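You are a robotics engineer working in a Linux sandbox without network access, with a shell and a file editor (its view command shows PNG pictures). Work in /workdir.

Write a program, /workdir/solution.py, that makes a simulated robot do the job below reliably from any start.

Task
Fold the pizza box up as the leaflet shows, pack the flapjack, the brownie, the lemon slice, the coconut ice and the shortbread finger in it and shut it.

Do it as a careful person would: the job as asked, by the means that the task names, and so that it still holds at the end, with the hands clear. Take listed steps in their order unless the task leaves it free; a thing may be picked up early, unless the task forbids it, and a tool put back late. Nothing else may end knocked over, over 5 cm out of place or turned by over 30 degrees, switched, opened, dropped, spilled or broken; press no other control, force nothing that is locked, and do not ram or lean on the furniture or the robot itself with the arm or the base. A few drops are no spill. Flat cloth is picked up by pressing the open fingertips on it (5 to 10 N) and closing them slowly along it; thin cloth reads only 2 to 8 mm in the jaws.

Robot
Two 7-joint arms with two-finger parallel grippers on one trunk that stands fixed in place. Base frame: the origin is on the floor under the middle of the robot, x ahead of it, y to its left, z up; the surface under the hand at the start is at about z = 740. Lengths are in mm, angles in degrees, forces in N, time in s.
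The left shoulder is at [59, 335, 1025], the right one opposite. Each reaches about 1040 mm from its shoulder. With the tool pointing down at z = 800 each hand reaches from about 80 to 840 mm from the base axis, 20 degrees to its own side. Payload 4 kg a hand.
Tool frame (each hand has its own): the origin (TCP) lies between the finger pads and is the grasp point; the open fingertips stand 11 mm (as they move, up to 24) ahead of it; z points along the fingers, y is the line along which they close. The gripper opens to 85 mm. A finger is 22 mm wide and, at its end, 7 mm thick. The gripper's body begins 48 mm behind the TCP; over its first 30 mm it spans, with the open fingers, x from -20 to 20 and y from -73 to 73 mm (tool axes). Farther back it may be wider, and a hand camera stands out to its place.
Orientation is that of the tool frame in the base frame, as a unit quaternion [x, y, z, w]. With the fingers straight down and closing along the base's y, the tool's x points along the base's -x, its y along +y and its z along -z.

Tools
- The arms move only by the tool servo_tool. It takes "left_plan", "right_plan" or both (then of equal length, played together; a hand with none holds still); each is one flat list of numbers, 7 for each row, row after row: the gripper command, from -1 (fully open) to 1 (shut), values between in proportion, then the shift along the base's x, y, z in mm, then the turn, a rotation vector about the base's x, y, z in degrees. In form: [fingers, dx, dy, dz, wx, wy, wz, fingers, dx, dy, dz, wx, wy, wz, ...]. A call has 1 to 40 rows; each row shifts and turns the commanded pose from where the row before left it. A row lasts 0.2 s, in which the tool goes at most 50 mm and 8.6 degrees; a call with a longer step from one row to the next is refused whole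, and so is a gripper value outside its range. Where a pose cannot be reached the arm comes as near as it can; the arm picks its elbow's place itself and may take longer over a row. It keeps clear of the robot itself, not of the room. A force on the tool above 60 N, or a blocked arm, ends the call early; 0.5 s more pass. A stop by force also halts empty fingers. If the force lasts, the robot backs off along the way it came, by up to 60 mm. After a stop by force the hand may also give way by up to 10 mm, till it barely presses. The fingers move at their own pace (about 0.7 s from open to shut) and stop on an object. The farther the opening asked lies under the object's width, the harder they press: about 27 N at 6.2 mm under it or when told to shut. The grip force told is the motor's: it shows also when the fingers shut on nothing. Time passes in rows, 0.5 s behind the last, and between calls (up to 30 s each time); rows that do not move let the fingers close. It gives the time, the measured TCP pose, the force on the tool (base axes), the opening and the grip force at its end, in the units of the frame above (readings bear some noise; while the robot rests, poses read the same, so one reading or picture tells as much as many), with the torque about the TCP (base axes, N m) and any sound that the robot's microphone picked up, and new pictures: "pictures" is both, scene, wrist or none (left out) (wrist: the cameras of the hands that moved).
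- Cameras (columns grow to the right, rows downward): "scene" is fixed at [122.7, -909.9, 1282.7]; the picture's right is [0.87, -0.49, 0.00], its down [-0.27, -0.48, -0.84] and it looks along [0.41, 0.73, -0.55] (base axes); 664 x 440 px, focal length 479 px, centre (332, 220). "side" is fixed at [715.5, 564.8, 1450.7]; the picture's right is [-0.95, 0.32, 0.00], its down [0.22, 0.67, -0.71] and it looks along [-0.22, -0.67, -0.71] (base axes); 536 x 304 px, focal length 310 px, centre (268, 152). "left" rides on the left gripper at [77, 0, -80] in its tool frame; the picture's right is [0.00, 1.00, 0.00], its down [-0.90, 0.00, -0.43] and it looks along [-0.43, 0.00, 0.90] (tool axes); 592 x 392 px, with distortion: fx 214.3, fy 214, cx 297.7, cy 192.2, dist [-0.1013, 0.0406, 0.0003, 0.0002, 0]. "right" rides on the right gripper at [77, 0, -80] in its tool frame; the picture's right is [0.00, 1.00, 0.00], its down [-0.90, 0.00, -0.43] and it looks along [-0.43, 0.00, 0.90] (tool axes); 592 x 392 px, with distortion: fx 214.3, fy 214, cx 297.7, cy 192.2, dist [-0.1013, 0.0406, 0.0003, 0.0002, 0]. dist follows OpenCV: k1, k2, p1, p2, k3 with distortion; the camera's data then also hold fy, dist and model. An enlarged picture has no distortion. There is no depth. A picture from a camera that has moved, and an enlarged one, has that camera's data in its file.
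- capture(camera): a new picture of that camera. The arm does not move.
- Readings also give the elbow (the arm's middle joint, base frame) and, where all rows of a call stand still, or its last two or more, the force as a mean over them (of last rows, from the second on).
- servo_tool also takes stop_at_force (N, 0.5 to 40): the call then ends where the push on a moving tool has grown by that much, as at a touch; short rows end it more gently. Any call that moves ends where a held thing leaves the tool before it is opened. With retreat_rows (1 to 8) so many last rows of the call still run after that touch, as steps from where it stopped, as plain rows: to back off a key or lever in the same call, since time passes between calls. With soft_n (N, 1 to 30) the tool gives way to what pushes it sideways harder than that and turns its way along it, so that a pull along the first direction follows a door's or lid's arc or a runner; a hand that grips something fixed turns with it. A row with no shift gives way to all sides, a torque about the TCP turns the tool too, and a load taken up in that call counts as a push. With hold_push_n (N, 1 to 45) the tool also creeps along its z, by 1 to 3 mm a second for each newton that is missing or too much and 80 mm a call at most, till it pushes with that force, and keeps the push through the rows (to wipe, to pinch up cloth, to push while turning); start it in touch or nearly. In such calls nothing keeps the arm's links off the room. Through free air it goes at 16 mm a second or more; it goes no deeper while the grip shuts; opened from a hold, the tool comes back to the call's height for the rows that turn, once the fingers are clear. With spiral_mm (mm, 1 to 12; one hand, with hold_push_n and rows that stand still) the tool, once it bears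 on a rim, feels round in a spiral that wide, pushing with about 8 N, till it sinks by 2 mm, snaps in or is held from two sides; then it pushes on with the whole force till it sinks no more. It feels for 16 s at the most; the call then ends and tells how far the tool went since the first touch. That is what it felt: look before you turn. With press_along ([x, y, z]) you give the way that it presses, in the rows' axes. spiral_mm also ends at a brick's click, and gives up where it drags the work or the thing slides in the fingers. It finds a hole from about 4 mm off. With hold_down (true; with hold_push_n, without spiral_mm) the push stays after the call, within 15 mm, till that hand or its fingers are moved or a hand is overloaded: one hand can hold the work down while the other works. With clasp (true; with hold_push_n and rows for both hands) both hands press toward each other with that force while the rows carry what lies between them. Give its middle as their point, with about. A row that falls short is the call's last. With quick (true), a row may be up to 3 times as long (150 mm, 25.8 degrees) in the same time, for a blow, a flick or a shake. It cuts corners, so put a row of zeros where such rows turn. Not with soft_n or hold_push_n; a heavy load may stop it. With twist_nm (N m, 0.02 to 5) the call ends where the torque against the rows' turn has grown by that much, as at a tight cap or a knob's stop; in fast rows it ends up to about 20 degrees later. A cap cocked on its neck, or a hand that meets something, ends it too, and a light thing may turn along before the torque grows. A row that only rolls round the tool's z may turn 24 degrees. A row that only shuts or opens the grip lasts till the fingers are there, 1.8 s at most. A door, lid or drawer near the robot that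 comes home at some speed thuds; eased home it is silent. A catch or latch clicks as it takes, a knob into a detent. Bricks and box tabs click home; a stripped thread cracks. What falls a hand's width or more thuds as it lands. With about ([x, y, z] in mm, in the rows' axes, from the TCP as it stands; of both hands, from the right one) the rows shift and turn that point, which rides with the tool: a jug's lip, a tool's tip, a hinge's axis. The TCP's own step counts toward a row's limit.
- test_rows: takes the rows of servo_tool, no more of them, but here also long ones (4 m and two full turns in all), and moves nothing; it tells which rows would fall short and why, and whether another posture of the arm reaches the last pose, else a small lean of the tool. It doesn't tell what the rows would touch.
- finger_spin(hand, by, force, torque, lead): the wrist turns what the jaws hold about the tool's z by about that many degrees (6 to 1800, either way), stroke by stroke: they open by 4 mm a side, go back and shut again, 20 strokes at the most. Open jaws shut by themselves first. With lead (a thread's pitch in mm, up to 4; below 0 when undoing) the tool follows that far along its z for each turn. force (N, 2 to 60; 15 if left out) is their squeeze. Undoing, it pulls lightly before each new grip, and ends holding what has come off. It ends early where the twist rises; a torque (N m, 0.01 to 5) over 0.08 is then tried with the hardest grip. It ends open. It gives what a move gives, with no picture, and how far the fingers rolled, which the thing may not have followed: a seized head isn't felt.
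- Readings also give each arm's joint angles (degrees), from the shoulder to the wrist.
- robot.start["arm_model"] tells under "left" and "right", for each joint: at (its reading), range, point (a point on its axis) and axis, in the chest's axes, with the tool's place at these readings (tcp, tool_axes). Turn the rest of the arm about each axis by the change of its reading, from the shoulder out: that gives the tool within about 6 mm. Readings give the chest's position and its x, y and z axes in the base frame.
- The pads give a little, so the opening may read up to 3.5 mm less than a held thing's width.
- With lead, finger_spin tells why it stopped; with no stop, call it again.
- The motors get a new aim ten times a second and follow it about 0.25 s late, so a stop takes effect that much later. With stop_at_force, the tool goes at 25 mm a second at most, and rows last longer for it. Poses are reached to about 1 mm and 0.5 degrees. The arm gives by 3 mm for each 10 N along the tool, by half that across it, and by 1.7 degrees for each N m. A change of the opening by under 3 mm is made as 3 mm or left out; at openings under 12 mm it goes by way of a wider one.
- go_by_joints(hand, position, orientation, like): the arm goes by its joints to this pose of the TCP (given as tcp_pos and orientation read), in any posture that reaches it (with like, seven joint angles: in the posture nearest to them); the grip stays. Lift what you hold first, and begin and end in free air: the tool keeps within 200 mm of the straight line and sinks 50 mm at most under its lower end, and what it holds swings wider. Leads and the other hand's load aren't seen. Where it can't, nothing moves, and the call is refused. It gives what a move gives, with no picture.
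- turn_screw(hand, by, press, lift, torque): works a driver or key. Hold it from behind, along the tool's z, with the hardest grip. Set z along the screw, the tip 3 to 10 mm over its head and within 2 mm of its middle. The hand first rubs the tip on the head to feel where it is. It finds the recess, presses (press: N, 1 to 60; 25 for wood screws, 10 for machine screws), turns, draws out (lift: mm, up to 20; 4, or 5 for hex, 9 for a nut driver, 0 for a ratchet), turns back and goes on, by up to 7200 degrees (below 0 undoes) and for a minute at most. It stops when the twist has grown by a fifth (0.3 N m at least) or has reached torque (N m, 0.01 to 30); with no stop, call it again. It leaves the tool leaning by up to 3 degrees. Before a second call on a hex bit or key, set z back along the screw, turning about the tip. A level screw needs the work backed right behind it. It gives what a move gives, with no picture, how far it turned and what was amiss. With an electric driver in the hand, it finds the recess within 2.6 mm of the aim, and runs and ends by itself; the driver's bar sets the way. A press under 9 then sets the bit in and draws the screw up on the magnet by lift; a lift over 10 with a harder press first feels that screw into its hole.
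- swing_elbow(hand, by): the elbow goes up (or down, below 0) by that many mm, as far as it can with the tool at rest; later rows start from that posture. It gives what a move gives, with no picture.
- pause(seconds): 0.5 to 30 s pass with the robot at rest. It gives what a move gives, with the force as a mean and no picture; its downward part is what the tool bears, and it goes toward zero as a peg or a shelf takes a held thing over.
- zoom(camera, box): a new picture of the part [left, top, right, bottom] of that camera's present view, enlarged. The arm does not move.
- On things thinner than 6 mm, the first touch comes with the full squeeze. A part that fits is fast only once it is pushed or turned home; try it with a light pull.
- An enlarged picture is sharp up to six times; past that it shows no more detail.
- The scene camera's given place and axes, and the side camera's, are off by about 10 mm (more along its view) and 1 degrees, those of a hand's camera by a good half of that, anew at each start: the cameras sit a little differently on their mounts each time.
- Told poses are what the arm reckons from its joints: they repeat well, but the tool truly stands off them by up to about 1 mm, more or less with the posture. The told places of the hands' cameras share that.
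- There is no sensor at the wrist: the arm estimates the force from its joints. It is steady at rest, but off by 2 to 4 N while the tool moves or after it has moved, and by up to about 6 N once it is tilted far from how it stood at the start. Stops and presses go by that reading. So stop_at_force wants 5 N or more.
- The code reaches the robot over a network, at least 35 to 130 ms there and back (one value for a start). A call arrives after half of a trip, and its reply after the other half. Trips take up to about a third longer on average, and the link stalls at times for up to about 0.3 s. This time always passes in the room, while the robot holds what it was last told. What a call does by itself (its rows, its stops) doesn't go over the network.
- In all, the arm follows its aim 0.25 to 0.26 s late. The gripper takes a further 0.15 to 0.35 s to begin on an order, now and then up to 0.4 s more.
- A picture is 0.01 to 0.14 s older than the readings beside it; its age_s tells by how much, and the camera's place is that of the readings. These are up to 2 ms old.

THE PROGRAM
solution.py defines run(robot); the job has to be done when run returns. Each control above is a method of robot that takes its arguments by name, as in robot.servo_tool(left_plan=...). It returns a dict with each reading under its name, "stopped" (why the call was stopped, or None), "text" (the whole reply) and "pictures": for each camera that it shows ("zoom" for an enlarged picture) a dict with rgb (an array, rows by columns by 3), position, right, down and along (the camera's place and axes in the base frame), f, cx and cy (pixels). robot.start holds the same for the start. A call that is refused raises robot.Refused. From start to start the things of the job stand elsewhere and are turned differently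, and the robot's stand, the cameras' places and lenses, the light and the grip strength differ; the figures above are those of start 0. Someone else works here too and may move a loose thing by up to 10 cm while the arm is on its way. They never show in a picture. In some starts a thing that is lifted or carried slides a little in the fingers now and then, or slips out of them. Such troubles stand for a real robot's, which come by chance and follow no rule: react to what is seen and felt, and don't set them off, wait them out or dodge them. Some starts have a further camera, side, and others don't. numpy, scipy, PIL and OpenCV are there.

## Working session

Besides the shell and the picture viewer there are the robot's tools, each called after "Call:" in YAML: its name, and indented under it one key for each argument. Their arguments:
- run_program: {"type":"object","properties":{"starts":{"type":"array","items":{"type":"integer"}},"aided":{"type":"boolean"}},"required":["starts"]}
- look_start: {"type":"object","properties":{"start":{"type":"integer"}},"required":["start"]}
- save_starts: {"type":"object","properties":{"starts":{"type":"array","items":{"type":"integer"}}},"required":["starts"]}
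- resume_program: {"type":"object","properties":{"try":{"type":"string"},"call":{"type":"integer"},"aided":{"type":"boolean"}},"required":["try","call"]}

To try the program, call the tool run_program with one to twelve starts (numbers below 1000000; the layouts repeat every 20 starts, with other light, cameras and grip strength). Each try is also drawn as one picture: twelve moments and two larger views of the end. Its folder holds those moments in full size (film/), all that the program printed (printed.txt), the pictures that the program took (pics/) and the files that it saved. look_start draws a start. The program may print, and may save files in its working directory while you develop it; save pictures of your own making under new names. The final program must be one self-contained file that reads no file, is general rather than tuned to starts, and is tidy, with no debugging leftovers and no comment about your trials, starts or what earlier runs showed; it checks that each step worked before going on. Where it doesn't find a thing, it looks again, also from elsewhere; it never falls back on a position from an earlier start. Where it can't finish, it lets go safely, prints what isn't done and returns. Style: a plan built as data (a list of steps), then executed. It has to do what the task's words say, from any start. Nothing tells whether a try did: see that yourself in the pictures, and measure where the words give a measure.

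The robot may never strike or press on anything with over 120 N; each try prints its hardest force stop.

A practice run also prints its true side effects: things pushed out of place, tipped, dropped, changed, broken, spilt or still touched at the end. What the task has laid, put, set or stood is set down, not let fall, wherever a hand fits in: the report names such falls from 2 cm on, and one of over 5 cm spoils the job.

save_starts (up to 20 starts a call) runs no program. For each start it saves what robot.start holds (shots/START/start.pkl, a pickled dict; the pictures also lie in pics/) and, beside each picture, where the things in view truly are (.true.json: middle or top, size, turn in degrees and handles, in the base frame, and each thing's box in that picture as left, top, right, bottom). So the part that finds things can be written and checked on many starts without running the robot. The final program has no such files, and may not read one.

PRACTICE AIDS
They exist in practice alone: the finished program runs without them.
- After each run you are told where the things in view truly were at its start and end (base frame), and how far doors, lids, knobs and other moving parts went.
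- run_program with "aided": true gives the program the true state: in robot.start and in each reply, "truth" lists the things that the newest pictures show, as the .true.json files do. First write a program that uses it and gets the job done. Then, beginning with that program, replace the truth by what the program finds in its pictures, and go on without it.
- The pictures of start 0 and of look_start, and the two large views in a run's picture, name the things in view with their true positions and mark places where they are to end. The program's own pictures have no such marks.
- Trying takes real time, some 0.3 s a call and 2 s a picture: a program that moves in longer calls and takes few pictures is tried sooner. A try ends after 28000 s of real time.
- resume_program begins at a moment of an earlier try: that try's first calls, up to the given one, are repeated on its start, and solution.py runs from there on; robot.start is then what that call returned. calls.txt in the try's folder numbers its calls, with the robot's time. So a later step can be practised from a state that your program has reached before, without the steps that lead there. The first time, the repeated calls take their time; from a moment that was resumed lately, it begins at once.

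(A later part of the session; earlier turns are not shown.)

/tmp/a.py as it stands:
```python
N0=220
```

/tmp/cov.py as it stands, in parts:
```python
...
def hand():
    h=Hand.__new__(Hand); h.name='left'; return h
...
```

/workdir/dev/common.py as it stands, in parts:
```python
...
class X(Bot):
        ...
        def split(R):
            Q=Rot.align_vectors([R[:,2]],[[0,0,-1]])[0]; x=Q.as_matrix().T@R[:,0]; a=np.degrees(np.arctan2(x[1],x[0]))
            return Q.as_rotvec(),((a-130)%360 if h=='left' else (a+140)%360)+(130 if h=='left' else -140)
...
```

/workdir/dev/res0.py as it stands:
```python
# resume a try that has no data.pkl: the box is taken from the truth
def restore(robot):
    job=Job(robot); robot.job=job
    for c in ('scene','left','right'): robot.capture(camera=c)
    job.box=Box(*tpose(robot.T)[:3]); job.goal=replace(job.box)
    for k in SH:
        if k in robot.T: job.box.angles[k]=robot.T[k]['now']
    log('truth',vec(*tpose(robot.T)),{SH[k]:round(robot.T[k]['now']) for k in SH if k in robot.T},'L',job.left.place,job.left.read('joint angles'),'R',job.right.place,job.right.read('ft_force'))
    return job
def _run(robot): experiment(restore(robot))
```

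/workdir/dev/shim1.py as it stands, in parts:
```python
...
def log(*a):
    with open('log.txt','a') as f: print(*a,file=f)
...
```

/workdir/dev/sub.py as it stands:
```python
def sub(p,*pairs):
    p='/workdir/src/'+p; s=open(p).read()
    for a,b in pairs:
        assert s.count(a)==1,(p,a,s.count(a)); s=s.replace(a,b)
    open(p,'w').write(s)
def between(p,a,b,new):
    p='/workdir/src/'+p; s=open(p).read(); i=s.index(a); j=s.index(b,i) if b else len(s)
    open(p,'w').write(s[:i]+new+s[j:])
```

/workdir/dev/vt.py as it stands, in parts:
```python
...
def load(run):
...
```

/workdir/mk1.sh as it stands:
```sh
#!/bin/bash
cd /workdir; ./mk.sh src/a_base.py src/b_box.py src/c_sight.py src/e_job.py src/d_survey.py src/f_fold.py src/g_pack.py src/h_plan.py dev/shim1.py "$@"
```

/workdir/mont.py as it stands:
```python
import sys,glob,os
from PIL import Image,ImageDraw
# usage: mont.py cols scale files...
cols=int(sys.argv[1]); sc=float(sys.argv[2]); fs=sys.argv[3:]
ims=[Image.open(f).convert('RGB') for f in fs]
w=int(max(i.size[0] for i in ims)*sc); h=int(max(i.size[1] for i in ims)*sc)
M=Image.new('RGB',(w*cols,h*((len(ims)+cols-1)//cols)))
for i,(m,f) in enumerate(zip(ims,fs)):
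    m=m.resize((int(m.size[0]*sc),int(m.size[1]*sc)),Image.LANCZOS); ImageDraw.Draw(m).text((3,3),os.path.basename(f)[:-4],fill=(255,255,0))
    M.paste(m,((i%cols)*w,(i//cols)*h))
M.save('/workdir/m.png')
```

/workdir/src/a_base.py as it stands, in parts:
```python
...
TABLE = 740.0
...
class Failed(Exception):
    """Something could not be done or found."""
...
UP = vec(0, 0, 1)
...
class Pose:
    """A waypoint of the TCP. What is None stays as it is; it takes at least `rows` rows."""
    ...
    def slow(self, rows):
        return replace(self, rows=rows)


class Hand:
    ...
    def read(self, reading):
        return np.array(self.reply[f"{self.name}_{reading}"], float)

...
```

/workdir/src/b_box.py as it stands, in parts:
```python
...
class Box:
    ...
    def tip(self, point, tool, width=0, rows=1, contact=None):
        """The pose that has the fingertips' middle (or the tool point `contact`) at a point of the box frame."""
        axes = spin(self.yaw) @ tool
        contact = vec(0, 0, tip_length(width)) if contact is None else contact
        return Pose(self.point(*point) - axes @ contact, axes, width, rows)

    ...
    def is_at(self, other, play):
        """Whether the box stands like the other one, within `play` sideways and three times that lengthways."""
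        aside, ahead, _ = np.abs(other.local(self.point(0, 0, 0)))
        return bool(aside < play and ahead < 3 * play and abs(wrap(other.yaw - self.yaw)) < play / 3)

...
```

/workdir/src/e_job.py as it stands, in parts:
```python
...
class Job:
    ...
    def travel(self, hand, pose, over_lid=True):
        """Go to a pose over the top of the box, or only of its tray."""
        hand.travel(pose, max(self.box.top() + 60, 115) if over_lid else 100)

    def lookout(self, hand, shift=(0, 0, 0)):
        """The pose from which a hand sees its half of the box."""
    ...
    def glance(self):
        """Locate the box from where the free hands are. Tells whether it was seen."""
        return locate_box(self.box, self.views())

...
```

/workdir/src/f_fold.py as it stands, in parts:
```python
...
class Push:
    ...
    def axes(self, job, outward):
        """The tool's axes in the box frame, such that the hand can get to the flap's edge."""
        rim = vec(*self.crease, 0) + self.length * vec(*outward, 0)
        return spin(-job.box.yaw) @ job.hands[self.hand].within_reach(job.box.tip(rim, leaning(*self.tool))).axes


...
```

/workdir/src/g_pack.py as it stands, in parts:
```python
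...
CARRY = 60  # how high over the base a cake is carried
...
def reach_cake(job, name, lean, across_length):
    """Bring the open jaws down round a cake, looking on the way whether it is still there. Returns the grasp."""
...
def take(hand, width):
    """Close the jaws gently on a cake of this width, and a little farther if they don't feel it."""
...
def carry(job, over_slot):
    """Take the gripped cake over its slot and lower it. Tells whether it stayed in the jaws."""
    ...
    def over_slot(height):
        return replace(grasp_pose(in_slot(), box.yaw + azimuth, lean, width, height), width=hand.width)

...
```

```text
truly, at the start (base frame, mm): pizza box middle [446.0, -195.0, 741.0], turned 170.0 degrees; flapjack middle [397.0, 67.0, 749.0], turned 5.0 degrees; pizza box inside top [445.0, -197.0, 743.0], turned 170.0 degrees; brownie middle [467.0, 136.0, 750.0], turned -30.0 degrees; lemon slice middle [614.0, 44.0, 750.0], turned -147.0 degrees; coconut ice middle [538.0, 210.0, 750.0], turned 53.0 degrees; shortbread finger middle [617.0, 190.0, 748.0], turned -158.0 degrees; pizza box left side middle [560.0, -216.0, 741.0], turned to 0.0 degrees (shut 90.0, open 0.0); pizza box left front ear middle [581.0, -95.0, 741.0], turned to -0.0 degrees (shut 90.0, open 0.0); pizza box front wall middle [467.0, -76.0, 741.0], turned to -0.0 degrees (shut 90.0, open 0.0); pizza box wall top middle [472.0, -49.0, 741.0], turned to -0.0 degrees (shut 90.0, open 0.0); pizza box left back ear middle [538.0, -334.0, 741.0], turned to 0.0 degrees (shut 90.0, open 0.0); pizza box back wall middle [424.0, -314.0, 741.0], turned to -0.0 degrees (shut 90.0, open 0.0); pizza box inner wall middle [477.0, -23.0, 741.0], turned to 0.0 degrees (shut 90.0, open 0.0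); pizza box right side middle [332.0, -174.0, 741.0], turned to 0.0 degrees (shut 90.0, open 0.0); pizza box right front ear middle [354.0, -54.0, 741.0], turned to -0.0 degrees (shut 90.0, open 0.0)
truly, at the end (base frame, mm): pizza box middle [457.0, -117.0, 741.0], turned 164.0 degrees; flapjack middle [480.0, -168.0, 752.0], turned -105.0 degrees; pizza box inside top [457.0, -119.0, 743.0], turned 164.0 degrees; brownie middle [408.0, -160.0, 753.0], turned -105.0 degrees; lemon slice middle [501.0, -94.0, 753.0], turned -106.0 degrees; coconut ice middle [436.0, -58.0, 753.0], turned -16.0 degrees; shortbread finger middle [422.0, -107.0, 751.0], turned -16.0 degrees; pizza box wall top middle [483.0, -27.0, 790.0], turned to 81.1 degrees (shut 90.0, open 0.0); pizza box front wall middle [484.0, -24.0, 766.0], turned to 89.5 degrees (shut 90.0, open 0.0); pizza box inner wall middle [482.0, -31.0, 767.0], turned to 97.9 degrees (shut 90.0, open 0.0); pizza box right front ear middle [423.0, -10.0, 766.0], turned to 89.6 degrees (shut 90.0, open 0.0); pizza box lid flap middle [480.0, -39.0, 765.0], turned to 102.9 degrees (shut 90.0, open 0.0); pizza box back wall middle [431.0, -210.0, 766.0], turned to 90.8 degrees (shut 90.0, open 0.0); pizza box left front ear middle [543.0, -45.0, 766.0], turned to 89.6 degrees (shut 90.0, open 0.0); pizza box right back ear middle [370.0, -186.0, 766.0], turned to 98.3 degrees (shut 90.0, open 0.0); pizza box lid middle [456.0, -122.0, 787.0], turned to 91.0 degrees (shut 90.0, open 0.0)
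truly, parts that move: pizza box left side turns from 90 (shut) to 0 (open) degrees: 0 at the start, 0 to 146.5 on the way, 89.6 at the end; pizza box left front ear turns from 90 (shut) to 0 (open) degrees: -0 at the start, -27.9 to 146.9 on the way, 89.6 at the end; pizza box front wall turns from 90 (shut) to 0 (open) degrees: -0 at the start, -0 to 92.8 on the way, 89.5 at the end; pizza box wall top turns from 90 (shut) to 0 (open) degrees: -0 at the start, -0 to 97.7 on the way, 81.1 at the end; pizza box left back ear turns from 90 (shut) to 0 (open) degrees: 0 at the start, -27.9 to 161.9 on the way, 95.2 at the end; pizza box back wall turns from 90 (shut) to 0 (open) degrees: -0 at the start, -0 to 90.8 on the way, 90.8 at the end; pizza box inner wall turns from 90 (shut) to 0 (open) degrees: 0 at the start, 0 to 108.9 on the way, 97.9 at the end; pizza box right side turns from 90 (shut) to 0 (open) degrees: 0 at the start, 0 to 143.3 on the way, 89.6 at the end
The box is folded, packed and shut.

start 49: the program ran to its end; ended at 745 s after 444 calls; force stops 0; side effects: none; picture: runs/090_start49/film.png
truly, at the start (base frame, mm): pizza box middle [421.0, -173.0, 741.0], turned -168.0 degrees; flapjack middle [320.0, 119.0, 749.0], turned -8.0 degrees; pizza box inside top [421.0, -175.0, 743.0], turned -168.0 degrees; brownie middle [565.0, 41.0, 750.0], turned -113.0 degrees; lemon slice middle [487.0, 130.0, 750.0], turned 140.0 degrees; coconut ice middle [402.0, 112.0, 750.0], turned 44.0 degrees; shortbread finger middle [670.0, 35.0, 748.0], turned 168.0 degrees; pizza box left front ear middle [509.0, -29.0, 741.0], turned to -0.0 degrees (shut 90.0, open 0.0); pizza box inner wall middle [385.0, -2.0, 741.0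], turned to 0.0 degrees (shut 90.0, open 0.0); pizza box wall top middle [390.0, -28.0, 741.0], turned to -0.0 degrees (shut 90.0, open 0.0); pizza box left side middle [534.0, -149.0, 741.0], turned to 0.0 degrees (shut 90.0, open 0.0); pizza box front wall middle [396.0, -55.0, 741.0], turned to -0.0 degrees (shut 90.0, open 0.0); pizza box back wall middle [446.0, -291.0, 741.0], turned to -0.0 degrees (shut 90.0, open 0.0); pizza box right side middle [308.0, -197.0, 741.0], turned to 0.0 degrees (shut 90.0, open 0.0); pizza box left back ear middle [559.0, -266.0, 741.0], turned to 0.0 degrees (shut 90.0, open 0.0); pizza box right back ear middle [333.0, -315.0, 741.0], turned to 0.0 degrees (shut 90.0, open 0.0)
truly, at the end (base frame, mm): pizza box middle [457.0, -119.0, 741.0], turned 165.0 degrees; flapjack middle [481.0, -168.0, 752.0], turned 76.0 degrees; pizza box inside top [456.0, -121.0, 743.0], turned 165.0 degrees; brownie middle [409.0, -163.0, 753.0], turned -104.0 degrees; lemon slice middle [500.0, -95.0, 753.0], turned 76.0 degrees; coconut ice middle [435.0, -61.0, 753.0], turned -15.0 degrees; shortbread finger middle [422.0, -109.0, 751.0], turned 165.0 degrees; pizza box wall top middle [480.0, -29.0, 790.0], turned to 80.2 degrees (shut 90.0, open 0.0); pizza box front wall middle [481.0, -25.0, 766.0], turned to 89.5 degrees (shut 90.0, open 0.0); pizza box inner wall middle [479.0, -32.0, 767.0], turned to 98.8 degrees (shut 90.0, open 0.0); pizza box lid flap middle [477.0, -40.0, 766.0], turned to 102.9 degrees (shut 90.0, open 0.0); pizza box right front ear middle [420.0, -13.0, 766.0], turned to 89.6 degrees (shut 90.0, open 0.0); pizza box back wall middle [432.0, -212.0, 766.0], turned to 90.7 degrees (shut 90.0, open 0.0);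 pizza box right back ear middle [371.0, -190.0, 766.0], turned to 96.3 degrees (shut 90.0, open 0.0); pizza box left front ear middle [541.0, -44.0, 766.0], turned to 89.6 degrees (shut 90.0, open 0.0); pizza box left back ear middle [497.0, -222.0, 766.0], turned to 97.0 degrees (shut 90.0, open 0.0)
truly, parts that move: pizza box left front ear turns from 90 (shut) to 0 (open) degrees: -0 at the start, -27.9 to 147.7 on the way, 89.6 at the end; pizza box inner wall turns from 90 (shut) to 0 (open) degrees: 0 at the start, 0 to 108.3 on the way, 98.8 at the end; pizza box wall top turns from 90 (shut) to 0 (open) degrees: -0 at the start, -0 to 97.1 on the way, 80.2 at the end; pizza box left side turns from 90 (shut) to 0 (open) degrees: 0 at the start, -0.1 to 146.5 on the way, 89.4 at the end; pizza box front wall turns from 90 (shut) to 0 (open) degrees: -0 at the start, -0 to 92.5 on the way, 89.5 at the end; pizza box back wall turns from 90 (shut) to 0 (open) degrees: -0 at the start, -0.2 to 90.7 on the way, 90.7 at the end; pizza box right side turns from 90 (shut) to 0 (open) degrees: 0 at the start, 0 to 143.9 on the way, 89.4 at the end; pizza box left back ear turns from 90 (shut) to 0 (open) degrees: 0 at the start, -27.9 to 165.4 on the way, 97 at the end
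The box is folded, packed and shut.

start 60: the program ran to its end; ended at 774 s after 476 calls; force stops 0; side effects: none; picture: runs/090_start60/film.png
truly, at the start (base frame, mm): pizza box middle [543.0, -259.0, 741.0], turned 143.0 degrees; flapjack middle [649.0, 249.0, 749.0], turned 63.0 degrees; pizza box inside top [542.0, -260.0, 743.0], turned 143.0 degrees; brownie middle [488.0, 184.0, 750.0], turned 104.0 degrees; lemon slice middle [507.0, 18.0, 750.0], turned -170.0 degrees; coconut ice middle [630.0, 157.0, 750.0], turned -179.0 degrees; shortbread finger middle [676.0, 99.0, 748.0], turned 16.0 degrees; pizza box right side middle [450.0, -190.0, 741.0], turned to 0.0 degrees (shut 90.0, open 0.0); pizza box right front ear middle [523.0, -92.0, 741.0], turned to -0.0 degrees (shut 90.0, open 0.0); pizza box front wall middle [615.0, -162.0, 741.0], turned to -0.0 degrees (shut 90.0, open 0.0); pizza box wall top middle [632.0, -140.0, 741.0], turned to -0.0 degrees (shut 90.0, open 0.0); pizza box right back ear middle [379.0, -287.0, 741.0], turned to 0.0 degrees (shut 90.0, open 0.0); pizza box inner wall middle [648.0, -118.0, 741.0], turned to 0.0 degrees (shut 90.0, open 0.0); pizza box back wall middle [471.0, -356.0, 741.0], turned to -0.0 degrees (shut 90.0, open 0.0); pizza box left side middle [636.0, -328.0, 741.0], turned to -0.0 degrees (shut 90.0, open 0.0); pizza box left front ear middle [709.0, -230.0, 741.0], turned to -0.0 degrees (shut 90.0, open 0.0)
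truly, at the end (base frame, mm): pizza box middle [500.0, -116.0, 741.0], turned 168.0 degrees; flapjack middle [528.0, -163.0, 752.0], turned 79.0 degrees; pizza box inside top [500.0, -118.0, 743.0], turned 168.0 degrees; brownie middle [455.0, -162.0, 753.0], turned 79.0 degrees; lemon slice middle [544.0, -90.0, 753.0], turned 79.0 degrees; coconut ice middle [476.0, -58.0, 753.0], turned 168.0 degrees; shortbread finger middle [466.0, -106.0, 751.0], turned -12.0 degrees; pizza box wall top middle [520.0, -24.0, 790.0], turned to 80.7 degrees (shut 90.0, open 0.0); pizza box front wall middle [521.0, -21.0, 766.0], turned to 89.5 degrees (shut 90.0, open 0.0); pizza box inner wall middle [519.0, -28.0, 767.0], turned to 98.4 degrees (shut 90.0, open 0.0); pizza box lid flap middle [518.0, -35.0, 767.0], turned to 102.3 degrees (shut 90.0, open 0.0); pizza box right front ear middle [459.0, -12.0, 766.0], turned to 89.6 degrees (shut 90.0, open 0.0); pizza box back wall middle [480.0, -210.0, 766.0], turned to 90.7 degrees (shut 90.0, open 0.0); pizza box right back ear middle [418.0, -190.0, 766.0], turned to 96.9 degrees (shut 90.0, open 0.0); pizza box left front ear middle [581.0, -38.0, 766.0], turned to 89.6 degrees (shut 90.0, open 0.0); pizza box lid middle [500.0, -120.0, 788.0], turned to 90.4 degrees (shut 90.0, open 0.0)
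truly, parts that move: pizza box right side turns from 90 (shut) to 0 (open) degrees: 0 at the start, 0 to 144.1 on the way, 89.4 at the end; pizza box right front ear turns from 90 (shut) to 0 (open) degrees: -0 at the start, -22.2 to 146.8 on the way, 89.6 at the end; pizza box front wall turns from 90 (shut) to 0 (open) degrees: -0 at the start, -0 to 93 on the way, 89.5 at the end; pizza box wall top turns from 90 (shut) to 0 (open) degrees: -0 at the start, -0 to 97.6 on the way, 80.7 at the end; pizza box right back ear turns from 90 (shut) to 0 (open) degrees: 0 at the start, -22.2 to 165 on the way, 96.9 at the end; pizza box inner wall turns from 90 (shut) to 0 (open) degrees: 0 at the start, 0 to 108.6 on the way, 98.4 at the end; pizza box back wall turns from 90 (shut) to 0 (open) degrees: -0 at the start, -0.1 to 90.7 on the way, 90.7 at the end; pizza box left side turns from 90 (shut) to 0 (open) degrees: -0 at the start, -0 to 145.4 on the way, 89.4 at the end
The box is folded, packed and shut.
```

```bash
cd /workdir; cat src/g_pack.py; awk '{printf "%s %s %s;", $1,$2,substr($4,1,3)}' runs/090_start57/calls.txt | tr ';' '\n' | sed -n '322,400p' | tr '\n' ';'; ls runs/090_start57/pics/*.png | tail -42 | xargs -n1 basename | tr '\n' ' '
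```

```text
# ---------------------------------------------------------------------------------------------
# Packing
# ---------------------------------------------------------------------------------------------

GIVES = (3, 3.8)  # how much narrower than a cake the jaws are told to go: enough to carry it, too little to spoil it
CARRY = 60  # how high over the base a cake is carried
PLAY = 14  # how much wider than a cake the jaws come down over it


def grasp_pose(cake, azimuth, lean, width, height=0.0):
    """Jaws round a cake with the camera towards `azimuth` and the wrist leaning away from it."""
    ahead = spin(azimuth)[:, 0]
    axes = tool_axes(lean * np.cross(ahead, UP), azimuth)
    tip = vec(cake.x, cake.y, cake.z + 2.5 + 11 * sin(lean) + height) + 7 * sin(lean) * ahead
    return Pose(tip - tip_length(width) * axes[:, 2], axes, width)


def choose_grasp(job, cake, lean, across_length):
    """The camera's azimuth and the width of the best grasp: in reach, with room for the fingers."""
    others = [cv2.convexHull(other.corners()[:, :2].astype(np.float32))
              for other in job.cakes.values() if other.name != cake.name]
    choices = []
    for quarter in range(4):
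        azimuth, width = cake.yaw + 90 * quarter, cake.size[1 - quarter % 2]
        pose = grasp_pose(cake, azimuth, lean, width)
        fingers = [vec(cake.x, cake.y, 0) + spin(azimuth) @ (x, side * (width / 2 + y), 0)
                   for x in (-11, 0, 11) for y in (0, PLAY / 2 + 7) for side in (-1, 1)]
        room = min(10, job.box.room_inside(fingers) if cake.z > TABLE else job.box.gap(fingers),
                   *(-cv2.pointPolygonTest(hull, (x, y), True) for hull in others for x, y, _ in fingers))
        reach = np.linalg.norm(pose.place - WRIST_BACK * pose.axes[:, 2] - SHOULDERS["left"])
        strain = abs(reach - np.clip(reach, REACH[0] + 15, REACH[1]))
        strain += 0.02 * abs(job.left.roll(pose.place, pose.axes) - 290)
        misfit = abs(width - cake.size[0 if across_length else 1])
        if width + PLAY <= 85:
            choices.append((strain + 8 * max(3 - room, 0) - 0.2 * room + min(3 * misfit, 25), azimuth, width))
    return min(choices)[1:]


def is_gripping(hand):
    """Whether a cake is in the jaws. Its push is small and the reading noisy, so a low one is taken again."""
    for _ in range(4):
        if hand.read("grasp_force") >= 0.4:
            return True
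        hand.move(Pose())
    return False


def reach_cake(job, name, lean, across_length):
    """Bring the open jaws down round a cake, looking on the way whether it is still there. Returns the grasp."""
    hand = job.left
    for attempt in range(6):
        cake = job.cakes[name]
        azimuth, width = choose_grasp(job, cake, lean, across_length)
        job.travel(hand, replace(grasp_pose(cake, azimuth, lean, width, 75), width=width + PLAY), over_lid=False)
        if spot_cake(job, name):
            azimuth += job.cakes[name].yaw - cake.yaw
            cake = job.cakes[name]
            down = replace(grasp_pose(cake, azimuth, lean, width), width=width + PLAY)
            hand.move(down.shifted(28 * UP).slow(3))
            if spot_cake(job, name, play=5):
                hand.move(down.slow(3))
                return azimuth, width
        if job.cakes[name] is cake or attempt == 3:
            count_cakes(job)
    raise Failed(f"the {name} does not stay in its place")


def take(hand, width):
    """Close the jaws gently on a cake of this width, and a little farther if they don't feel it."""
    for give in GIVES:
        hand.grip(width - give, rows=5)
        if is_gripping(hand):
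            return True
        hand.grip(width + 8)
    return False


def carry(job, over_slot):
    """Take the gripped cake over its slot and lower it. Tells whether it stayed in the jaws."""
    hand = job.left
    for _ in range(3):
        hand.travel(over_slot(CARRY), over_slot(CARRY).place[2] - TABLE)
        job.glance()
        if np.linalg.norm(over_slot(CARRY).place - hand.place) < 8:
            break
    for path in ([over_slot(CARRY), over_slot(26).slow(2)], [over_slot(16), over_slot(0.7).slow(3)]):
        if not is_gripping(hand):
            return False
        hand.move(*path)
    return True


def is_in_slot(box, cake, slot):
    """Whether a cake leaves room for the others, and for the lid's wings and flap."""
    corners = np.array([box.local(corner)[:2] for corner in cake.corners()])
    return bool(np.linalg.norm(corners.mean(axis=0) - slot) < 12 and np.all(np.abs(corners - (0, 5)) < (80, 83)))


def pack(job, name, slot, azimuth, lean, across_length=False):
    """Carry a cake to its slot in the box and set it down there."""
    hand, box = job.left, job.box
    grasp, width = reach_cake(job, name, lean, across_length)
    cake = job.cakes[name]

    def in_slot():
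        x, y, z = box.point(*slot, CARD)
        return replace(cake, x=x, y=y, z=z, yaw=cake.yaw + box.yaw + azimuth - grasp)

    def over_slot(height):
        return replace(grasp_pose(in_slot(), box.yaw + azimuth, lean, width, height), width=hand.width)

    arrived = take(hand, width) and carry(job, over_slot)
    hand.grip(width + 8)
    hand.move(Pose(vec(*hand.place[:2], TABLE + 105), rows=2))
    if arrived:
        job.cakes[name] = in_slot()
    if not (arrived and spot_cake(job, name, limit=WORST_MISFIT)):
        count_cakes(job)
    if arrived and is_in_slot(box, job.cakes[name], slot):
        job.packed.add(name)
    return name in job.packed
322 610.0 ser;323 610.1 cap;324 610.2 cap;325 614.0 ser;326 616.4 ser;327 618.1 ser;328 619.2 ser;329 621.8 ser;330 625.4 ser;331 625.5 cap;332 625.6 cap;333 629.2 ser;334 630.6 ser;335 632.2 ser;336 633.8 ser;337 635.4 ser;338 635.5 cap;339 635.6 cap;340 637.9 ser;341 639.4 ser;342 640.2 ser;343 642.3 ser;344 643.5 ser;345 643.6 cap;346 643.7 cap;347 646.8 ser;348 648.1 ser;349 649.0 ser;350 650.7 ser;351 651.9 ser;352 652.0 cap;353 652.1 cap;354 653.3 ser;355 654.1 ser;356 655.3 ser;357 656.7 ser;358 656.8 cap;359 656.9 cap;360 659.3 ser;361 661.4 ser;362 662.1 ser;363 663.6 ser;364 664.8 ser;365 664.9 cap;366 665.1 cap;367 668.1 ser;368 669.4 ser;369 670.2 ser;370 671.9 ser;371 673.2 ser;372 673.3 cap;373 673.4 cap;374 675.8 ser;375 677.2 ser;376 678.1 ser;377 679.8 ser;378 681.0 ser;379 681.1 cap;380 681.2 cap;381 682.3 ser;382 683.1 ser;383 684.3 ser;384 685.5 ser;385 685.6 cap;386 685.8 cap;387 688.1 ser;388 689.5 ser;389 690.3 ser;390 692.0 ser;391 693.3 ser;392 693.4 cap;393 693.5 cap;394 695.5 ser;395 697.0 ser;396 697.8 ser;397 699.5 ser;398 700.6 ser;399 700.8 cap;400 701.0 cap;346_left.png 347_right.png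 355_left.png 356_right.png 359_left.png 361_left.png 366_left.png 367_right.png 374_left.png 375_right.png 382_left.png 383_right.png 389_left.png 390_right.png 396_left.png 397_right.png 402_left.png 403_right.png 410_left.png 411_right.png 417_left.png 418_right.png 424_left.png 425_right.png 430_left.png 431_right.png 437_left.png 438_right.png 445_left.png 446_right.png 452_left.png 453_right.png 458_left.png 459_right.png 465_left.png 466_right.png 472_left.png 473_right.png 480_left.png 481_right.png 486_left.png 487_right.png 
```

View /workdir/runs/090_start57/film.png

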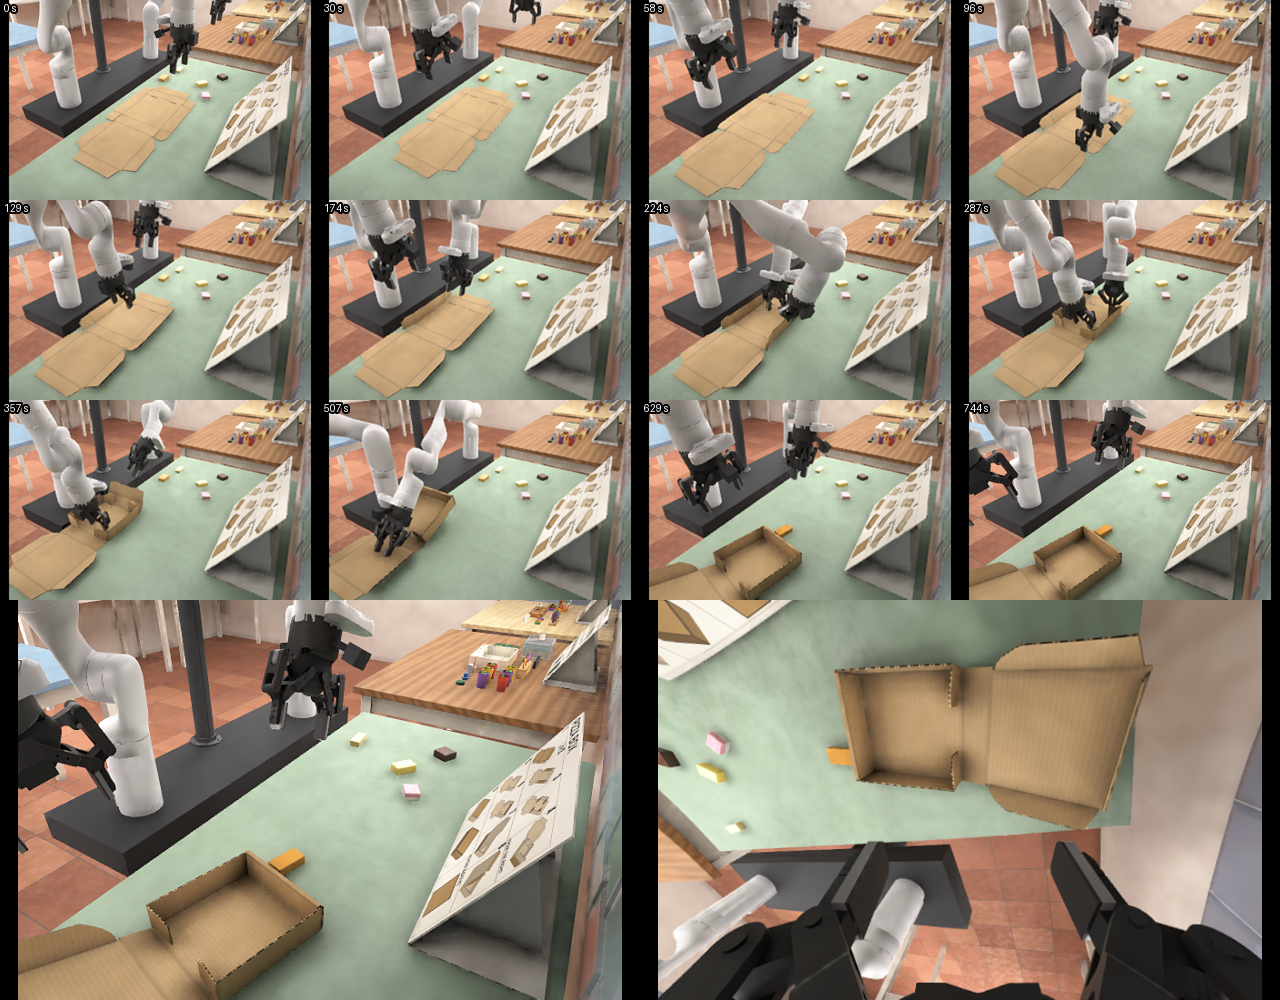

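```bash
cd /workdir; awk '{printf "%s %s %s;", $1,$2,substr($4,1,3)}' runs/090_start57/calls.txt | tr ';' '\n' | sed -n '286,325p' | tr '\n' ';'; echo; python - <<'E'
import glob,json
F=sorted(glob.glob('runs/090_start57/pics/*.png'))
F=[f for f in F if 318<=int(f.split('/')[-1][:3])<=367]
for f in F:
    try: j=json.load(open(f[:-4]+'.json')); print(f.split('/')[-1],[round(v) for v in j['position']],end='; ')
    except Exception as e: print(f,e)
open('/tmp/F','w').write(' '.join(F[-16:]))
E
python mont.py 4 0.55 $(cat /tmp/F)
```

```text
286 538.7 ser;287 540.1 ser;288 545.1 ser;289 555.7 pau;290 559.5 ser;291 561.6 ser;292 561.7 cap;293 563.1 ser;294 565.3 ser;295 569.1 ser;296 570.7 ser;297 570.8 cap;298 571.0 cap;299 574.4 ser;300 575.2 ser;301 575.4 cap;302 575.6 cap;303 577.8 ser;304 577.9 cap;305 578.1 cap;306 579.5 ser;307 582.1 ser;308 584.6 ser;309 586.4 ser;310 588.1 ser;311 590.3 ser;312 593.0 ser;313 593.2 cap;314 593.4 cap;315 597.2 ser;316 597.3 cap;317 599.4 ser;318 599.5 cap;319 600.7 ser;320 602.9 ser;321 604.8 ser;322 610.0 ser;323 610.1 cap;324 610.2 cap;325 614.0 ser;
318_right.png [339, -661, 1080]; 326_right.png [342, -663, 1080]; 333_right.png [343, -662, 1080]; 339_left.png [332, -178, 1077]; 340_right.png [341, -545, 1080]; 343_left.png [344, -216, 961]; 344_right.png [341, -545, 1079]; 346_left.png [344, -217, 898]; 347_right.png [341, -545, 1079]; 355_left.png [493, -26, 1077]; 356_right.png [498, -393, 1080]; 359_left.png [292, 129, 943]; 361_left.png [293, 129, 896]; 366_left.png [473, -281, 932]; 367_right.png [497, -393, 1079]; 
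```

View /workdir/m.png

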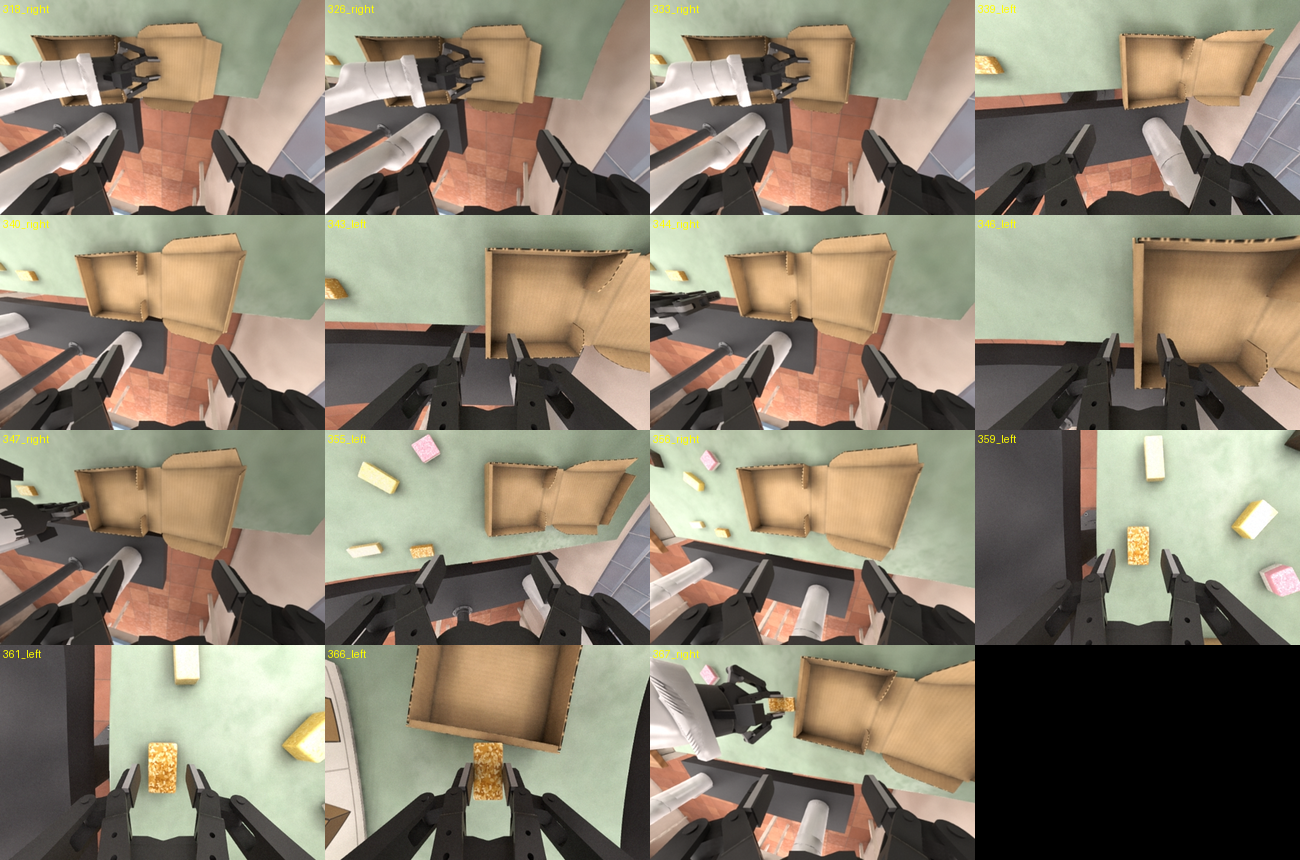

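```bash
cd /workdir; python - <<'E'
import glob,json
for r in ('087_start37',):
  for f in sorted(glob.glob(f'runs/{r}/pics/*.json')):
    if 'true' in f: continue
    n=int(f.split('/')[-1][:3])
    if 375<n<400: print(f.split('/')[-1],[round(v) for v in json.load(open(f))['position']],end='; ')
E
grep -A8 "^pack the flapjack" runs/087_start37/log.txt | cut -c1-120; cat runs/090_start57/pics/366_left.json | tr -d ' \n' | cut -c1-400; python mont.py 2 1 runs/090_start57/pics/{366_left,367_right,374_left,375_right}.png
```

```text
377_left.json [293, 130, 896]; 381_left.json [470, -282, 932]; 382_right.json [493, -394, 1080]; 387_left.json [469, -282, 946]; 389_left.json [593, 252, 943]; 391_left.json [593, 254, 895]; 396_left.json [396, -295, 930]; 397_right.json [493, -394, 1080]; pack the flapjack @329 j3 11 -29
   [331] flap misfit 0.86 d=[ 1.  -1.   0.8] err=[0.4 0.5]
   [333] flap misfit 0.90 d=[ 0.  -0.2  1.2] err=[0.4 0.2]
   [335] grip w 31.6 f 1.6
   [343] flap misfit 1.49 d=[-0.8  0.8  1.2] err=[0.7 1.7]
pack the brownie @343 j3 -25 -29
   [345] brow misfit 1.07 d=[-0.8  0.8  0.2] err=[-0.4  0. ]
   [347] brow misfit 1.07 d=[-0.2  0.   0.2] err=[-0.6  0. ]
   [349] grip w 40.0 f 2.3
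{"position":[473.3,-280.8,932.0],"right":[-0.9999,-0.0159,0.0009],"down":[-0.0157,0.9954,0.0952],"along":[-0.0024,0.0952,-0.9954],"f":214.3,"cx":297.7,"cy":192.2,"fy":214.0,"dist":[-0.1013,0.0406,0.0003,0.0002,0],"model":"radial","age_s":0.107}
```

View /workdir/m.png

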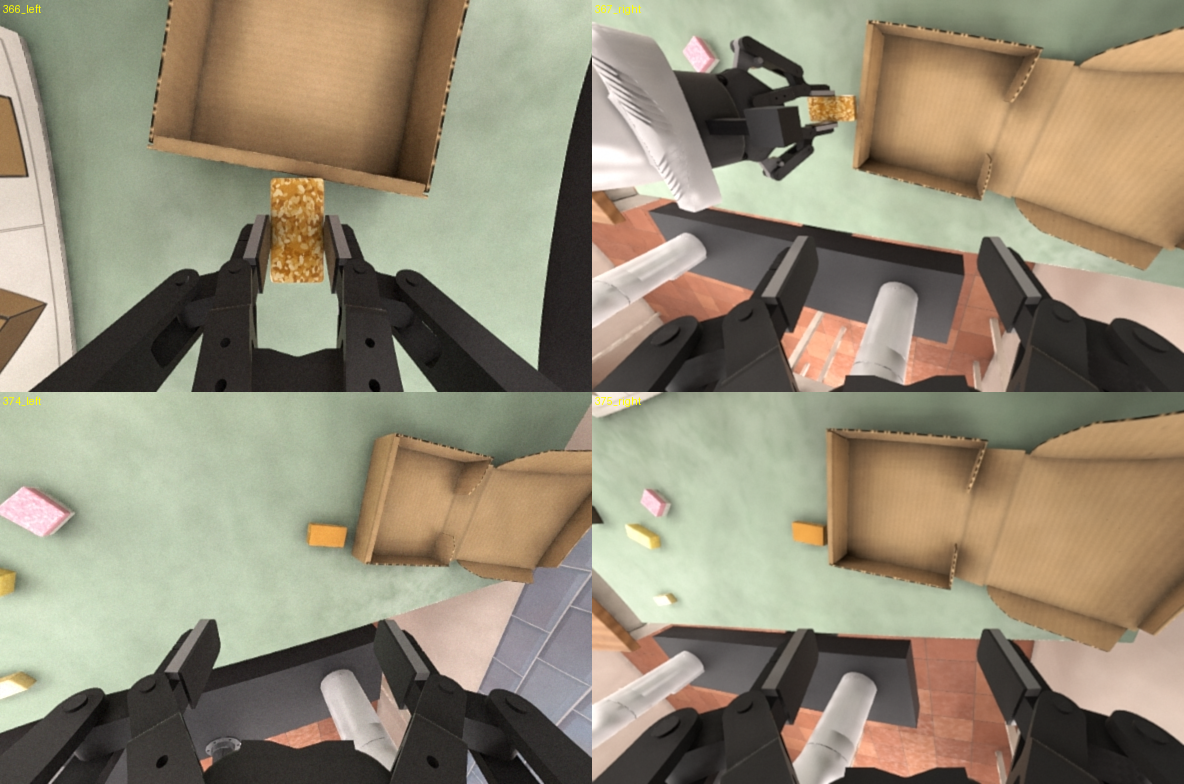

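```bash
cd /workdir
cat > /tmp/x5.py <<'E'
def experiment(job):
    h=job.left; r=job.robot; T=r.T
    log('tip',Pose(h.place,h.axes,h.width).tip(),'w',h.read('width'),h.read('grasp_force'),'z',h.axes[:,2]*100,'stopped',r.start['stopped'],T.get('flapjack'))
    log(r.start['text'][:260])
E
echo "N0=321" >/tmp/a.py; ./mk1.sh /tmp/a.py dev/res0.py /tmp/x5.py
```

```text
(no output)
```

Call:
resume_program:
  try: "090_start57"
  call: 321
  aided: true

```text
start 57: the program ran to its end; ended at 605 s after 3 calls; force stops 0; side effects: wj flapjack is still touched; picture: runs/091_start57/film.png
truly, at the start (base frame, mm): pizza box middle [396.0, -184.0, 741.0], turned -179.0 degrees; flapjack middle [294.0, 90.0, 749.0], turned -89.0 degrees; pizza box inside top [396.0, -186.0, 743.0], turned -179.0 degrees; brownie middle [559.0, 271.0, 750.0], turned 154.0 degrees; lemon slice middle [491.0, 138.0, 750.0], turned 53.0 degrees; coconut ice middle [552.0, 31.0, 750.0], turned -61.0 degrees; shortbread finger middle [316.0, 230.0, 748.0], turned 95.0 degrees; pizza box left side middle [512.0, -183.0, 741.0], turned to 0.0 degrees (shut 90.0, open 0.0); pizza box left back ear middle [513.0, -303.0, 741.0], turned to 0.0 degrees (shut 90.0, open 0.0); pizza box left front ear middle [511.0, -60.0, 741.0], turned to -0.0 degrees (shut 90.0, open 0.0); pizza box back wall middle [398.0, -305.0, 741.0], turned to -0.0 degrees (shut 90.0, open 0.0); pizza box front wall middle [395.0, -63.0, 741.0], turned to -0.0 degrees (shut 90.0, open 0.0); pizza box wall top middle [395.0, -36.0, 741.0], turned to -0.0 degrees (shut 90.0, open 0.0); box leaflet middle [791.0, -171.0, 873.0], turned -88.0 degrees; pizza box inner wall middle [395.0,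 -9.0, 741.0], turned to 0.0 degrees (shut 90.0, open 0.0); pizza box right side middle [281.0, -185.0, 741.0], turned to 0.0 degrees (shut 90.0, open 0.0)
truly, at the end (base frame, mm): pizza box middle [435.0, -200.0, 741.0], turned -179.0 degrees; flapjack middle [325.0, 28.0, 800.0], turned -118.0 degrees; pizza box inside top [435.0, -201.0, 743.0], turned -179.0 degrees; brownie middle [559.0, 271.0, 750.0], turned 154.0 degrees; lemon slice middle [491.0, 138.0, 750.0], turned 53.0 degrees; coconut ice middle [552.0, 31.0, 750.0], turned -61.0 degrees; shortbread finger middle [316.0, 230.0, 748.0], turned 95.0 degrees; pizza box right front ear middle [371.0, -107.0, 766.0], turned to 89.6 degrees (shut 90.0, open 0.0); pizza box wall top middle [434.0, -106.0, 790.0], turned to 80.7 degrees (shut 90.0, open 0.0); pizza box front wall middle [434.0, -103.0, 766.0], turned to 89.5 degrees (shut 90.0, open 0.0); pizza box inner wall middle [434.0, -110.0, 767.0], turned to 98.3 degrees (shut 90.0, open 0.0); pizza box lid flap middle [439.0, -509.0, 824.0], turned to 101.6 degrees (shut 90.0, open 0.0); pizza box left front ear middle [496.0, -105.0, 766.0], turned to 89.6 degrees (shut 90.0, open 0.0); pizza box right lid wing middle [341.0, -430.0, 797.0], turned to 55.5 degrees (shut 90.0, open 0.0); pizza box lid middle [438.0, -430.0, 782.0], turned to -2.3 degrees (shut 90.0, open 0.0); pizza box right side middle [343.0, -201.0, 766.0], turned to 88.8 degrees (shut 90.0, open 0.0)
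truly, parts that move: pizza box left side turns from 90 (shut) to 0 (open) degrees: 0 at the start, 0 to 146.7 on the way, 89.2 at the end; pizza box left back ear turns from 90 (shut) to 0 (open) degrees: 0 at the start, -27.9 to 165.1 on the way, 96.8 at the end; pizza box left front ear turns from 90 (shut) to 0 (open) degrees: -0 at the start, -27.9 to 151.2 on the way, 89.6 at the end; pizza box back wall turns from 90 (shut) to 0 (open) degrees: -0 at the start, -0 to 22.9 on the way, 17.9 at the end; pizza box front wall turns from 90 (shut) to 0 (open) degrees: -0 at the start, -0 to 92.4 on the way, 89.5 at the end; pizza box wall top turns from 90 (shut) to 0 (open) degrees: -0 at the start, -0 to 97.6 on the way, 80.7 at the end; pizza box inner wall turns from 90 (shut) to 0 (open) degrees: 0 at the start, 0 to 108.9 on the way, 98.3 at the end; pizza box right side turns from 90 (shut) to 0 (open) degrees: 0 at the start, 0 to 144.6 on the way, 88.8 at the end
```

```bash
cd /workdir; cut -c1-700 runs/091_start57/log.txt
```

```text
truth [ 435.  -200.   180.7    0. ] {'RS': 89, 'RF': 90, 'LF': 90, 'FW': 90, 'WT': 81, 'IW': 98, 'LID': -2, 'RW': 56, 'FL': 102} L [327.2  26.2 830. ] [ 74.2  38.8  30.8 102.2 -12.8  54.1 -98.4] R [ 419.8 -374.5 1000.2] [ 1.3 -1.2  1.1]
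tip [327.   31.4 807.7] w 31.7 1.2 z [ -0.7  22.5 -97.4] stopped stopped in row 7 (left hand): the held thing left the tool; the commanded pose is now the measured one {'name': 'flapjack', 'centre': [325.0, 28.0, 800.0], 'size': [62.0, 34.0, 19.0], 'yaw': -118.0, 'tilt': 19, 'foot_top_z': [780.0, 820.0]}
time_s: 604.8
left_tcp_pos: [327.2, 26.2, 830.0]
left_orientation: [0.864, 0.491, 0.053, -0.1]
left_ft_force: [0.0, -0.1, -0.2]
left_torque: [-0.04, 0.22, -0.06]
left_width: 31.7
left_grasp_force: 1.2
left_joint angles: [74.2, 38.8, 30.8, 102.2, -12.8, 54.1, -
end 324 0 real 2
```

```bash
cd /workdir; grep -h "stop: stopped in row" runs/0[678]*/log.txt | sed 's/.*row \([0-9]*\).*/\1/' | sort -n | uniq -c | tr '\n' ';'
python - <<'E'
import sys; sys.path.insert(0,'dev')
from sub import sub
sub('g_pack.py',("CARRY = 60  # how high over the base a cake is carried","CARRY = 85  # how high a cake is carried, so that it clears the walls even if it slides and hangs askew"),
('''        job.glance()
        if np.linalg.norm''','''        job.glance()
        if not job.box.is_at(job.goal, 25):
            raise Failed("the box has been moved")
        if np.linalg.norm'''),
("[over_slot(CARRY), over_slot(26).slow(2)]","[over_slot(CARRY), over_slot(26).slow(4)]"),
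('''    grasp, width = reach_cake(job, name, lean, across_length)
    cake = job.cakes[name]
''','''    job.travel(job.right, job.lookout(job.right, (0, 70, 0)))
    grasp, width = reach_cake(job, name, lean, across_length)
    cake, picked_at = job.cakes[name], Pose(hand.place + 0.7 * UP, hand.axes, rows=10)
'''),
('''    arrived = take(hand, width) and carry(job, over_slot)
''','''    try:
        arrived = take(hand, width) and carry(job, over_slot)
    except Failed:  # the cake is set down where it came from
        arrived = False
        hand.travel(replace(picked_at, width=hand.width), over_slot(CARRY).place[2] - TABLE)
'''))
E
./mk1.sh; python -c "import solution"; awk 'length>120' src/*.py
```

```text
      4 4;      1 5;     27 6;      1 7;      1 8;      1 10;      1 15;
```

Call:
run_program:
  starts: [57]
  aided: true

```text
start 57: the program ran to its end; ended at 786 s after 449 calls; force stops 0; side effects: none; picture: runs/092_start57/film.png
truly, at the start (base frame, mm): pizza box middle [396.0, -184.0, 741.0], turned -179.0 degrees; flapjack middle [294.0, 90.0, 749.0], turned -89.0 degrees; pizza box inside top [396.0, -186.0, 743.0], turned -179.0 degrees; brownie middle [559.0, 271.0, 750.0], turned 154.0 degrees; lemon slice middle [491.0, 138.0, 750.0], turned 53.0 degrees; coconut ice middle [552.0, 31.0, 750.0], turned -61.0 degrees; shortbread finger middle [316.0, 230.0, 748.0], turned 95.0 degrees; pizza box left side middle [512.0, -183.0, 741.0], turned to 0.0 degrees (shut 90.0, open 0.0); pizza box left back ear middle [513.0, -303.0, 741.0], turned to 0.0 degrees (shut 90.0, open 0.0); pizza box left front ear middle [511.0, -60.0, 741.0], turned to -0.0 degrees (shut 90.0, open 0.0); pizza box back wall middle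 [398.0, -305.0, 741.0], turned to -0.0 degrees (shut 90.0, open 0.0); pizza box front wall middle [395.0, -63.0, 741.0], turned to -0.0 degrees (shut 90.0, open 0.0); pizza box wall top middle [395.0, -36.0, 741.0], turned to -0.0 degrees (shut 90.0, open 0.0); box leaflet middle [791.0, -171.0, 873.0], turned -88.0 degrees; pizza box inner wall middle [395.0, -9.0, 741.0], turned to 0.0 degrees (shut 90.0, open 0.0); pizza box right side middle [281.0, -185.0, 741.0], turned to 0.0 degrees (shut 90.0, open 0.0)
truly, at the end (base frame, mm): pizza box middle [457.0, -114.0, 741.0], turned 165.0 degrees; flapjack middle [481.0, -164.0, 752.0], turned -105.0 degrees; pizza box inside top [456.0, -116.0, 743.0], turned 165.0 degrees; brownie middle [409.0, -156.0, 753.0], turned 75.0 degrees; lemon slice middle [502.0, -90.0, 753.0], turned 74.0 degrees; coconut ice middle [437.0, -53.0, 753.0], turned -15.0 degrees; shortbread finger middle [423.0, -103.0, 751.0], turned -15.0 degrees; pizza box wall top middle [482.0, -24.0, 790.0], turned to 81.3 degrees (shut 90.0, open 0.0); pizza box front wall middle [483.0, -21.0, 766.0], turned to 89.5 degrees (shut 90.0, open 0.0); pizza box inner wall middle [481.0, -28.0, 767.0], turned to 97.8 degrees (shut 90.0, open 0.0); pizza box lid flap middle [479.0, -35.0, 765.0], turned to 102.7 degrees (shut 90.0, open 0.0); pizza box right front ear middle [421.0, -8.0, 766.0], turned to 89.6 degrees (shut 90.0, open 0.0); pizza box back wall middle [431.0, -207.0, 766.0], turned to 90.7 degrees (shut 90.0, open 0.0); pizza box left front ear middle [542.0, -41.0, 766.0], turned to 89.6 degrees (shut 90.0, open 0.0); pizza box right back ear middle [370.0, -184.0, 766.0], turned to 96.3 degrees (shut 90.0, open 0.0); pizza box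 lid middle [455.0, -119.0, 787.0], turned to 90.9 degrees (shut 90.0, open 0.0)
truly, parts that move: pizza box left side turns from 90 (shut) to 0 (open) degrees: 0 at the start, 0 to 146.8 on the way, 89.7 at the end; pizza box left back ear turns from 90 (shut) to 0 (open) degrees: 0 at the start, -28.2 to 162.8 on the way, 95.4 at the end; pizza box left front ear turns from 90 (shut) to 0 (open) degrees: -0 at the start, -28.2 to 148.4 on the way, 89.6 at the end; pizza box back wall turns from 90 (shut) to 0 (open) degrees: -0 at the start, -0.1 to 90.7 on the way, 90.7 at the end; pizza box front wall turns from 90 (shut) to 0 (open) degrees: -0 at the start, -0 to 92.7 on the way, 89.5 at the end; pizza box wall top turns from 90 (shut) to 0 (open) degrees: -0 at the start, -0 to 97.8 on the way, 81.3 at the end; pizza box inner wall turns from 90 (shut) to 0 (open) degrees: 0 at the start, 0 to 108.7 on the way, 97.8 at the end; pizza box right side turns from 90 (shut) to 0 (open) degrees: 0 at the start, 0 to 143.4 on the way, 89.5 at the end
The box is folded, packed and shut.
```

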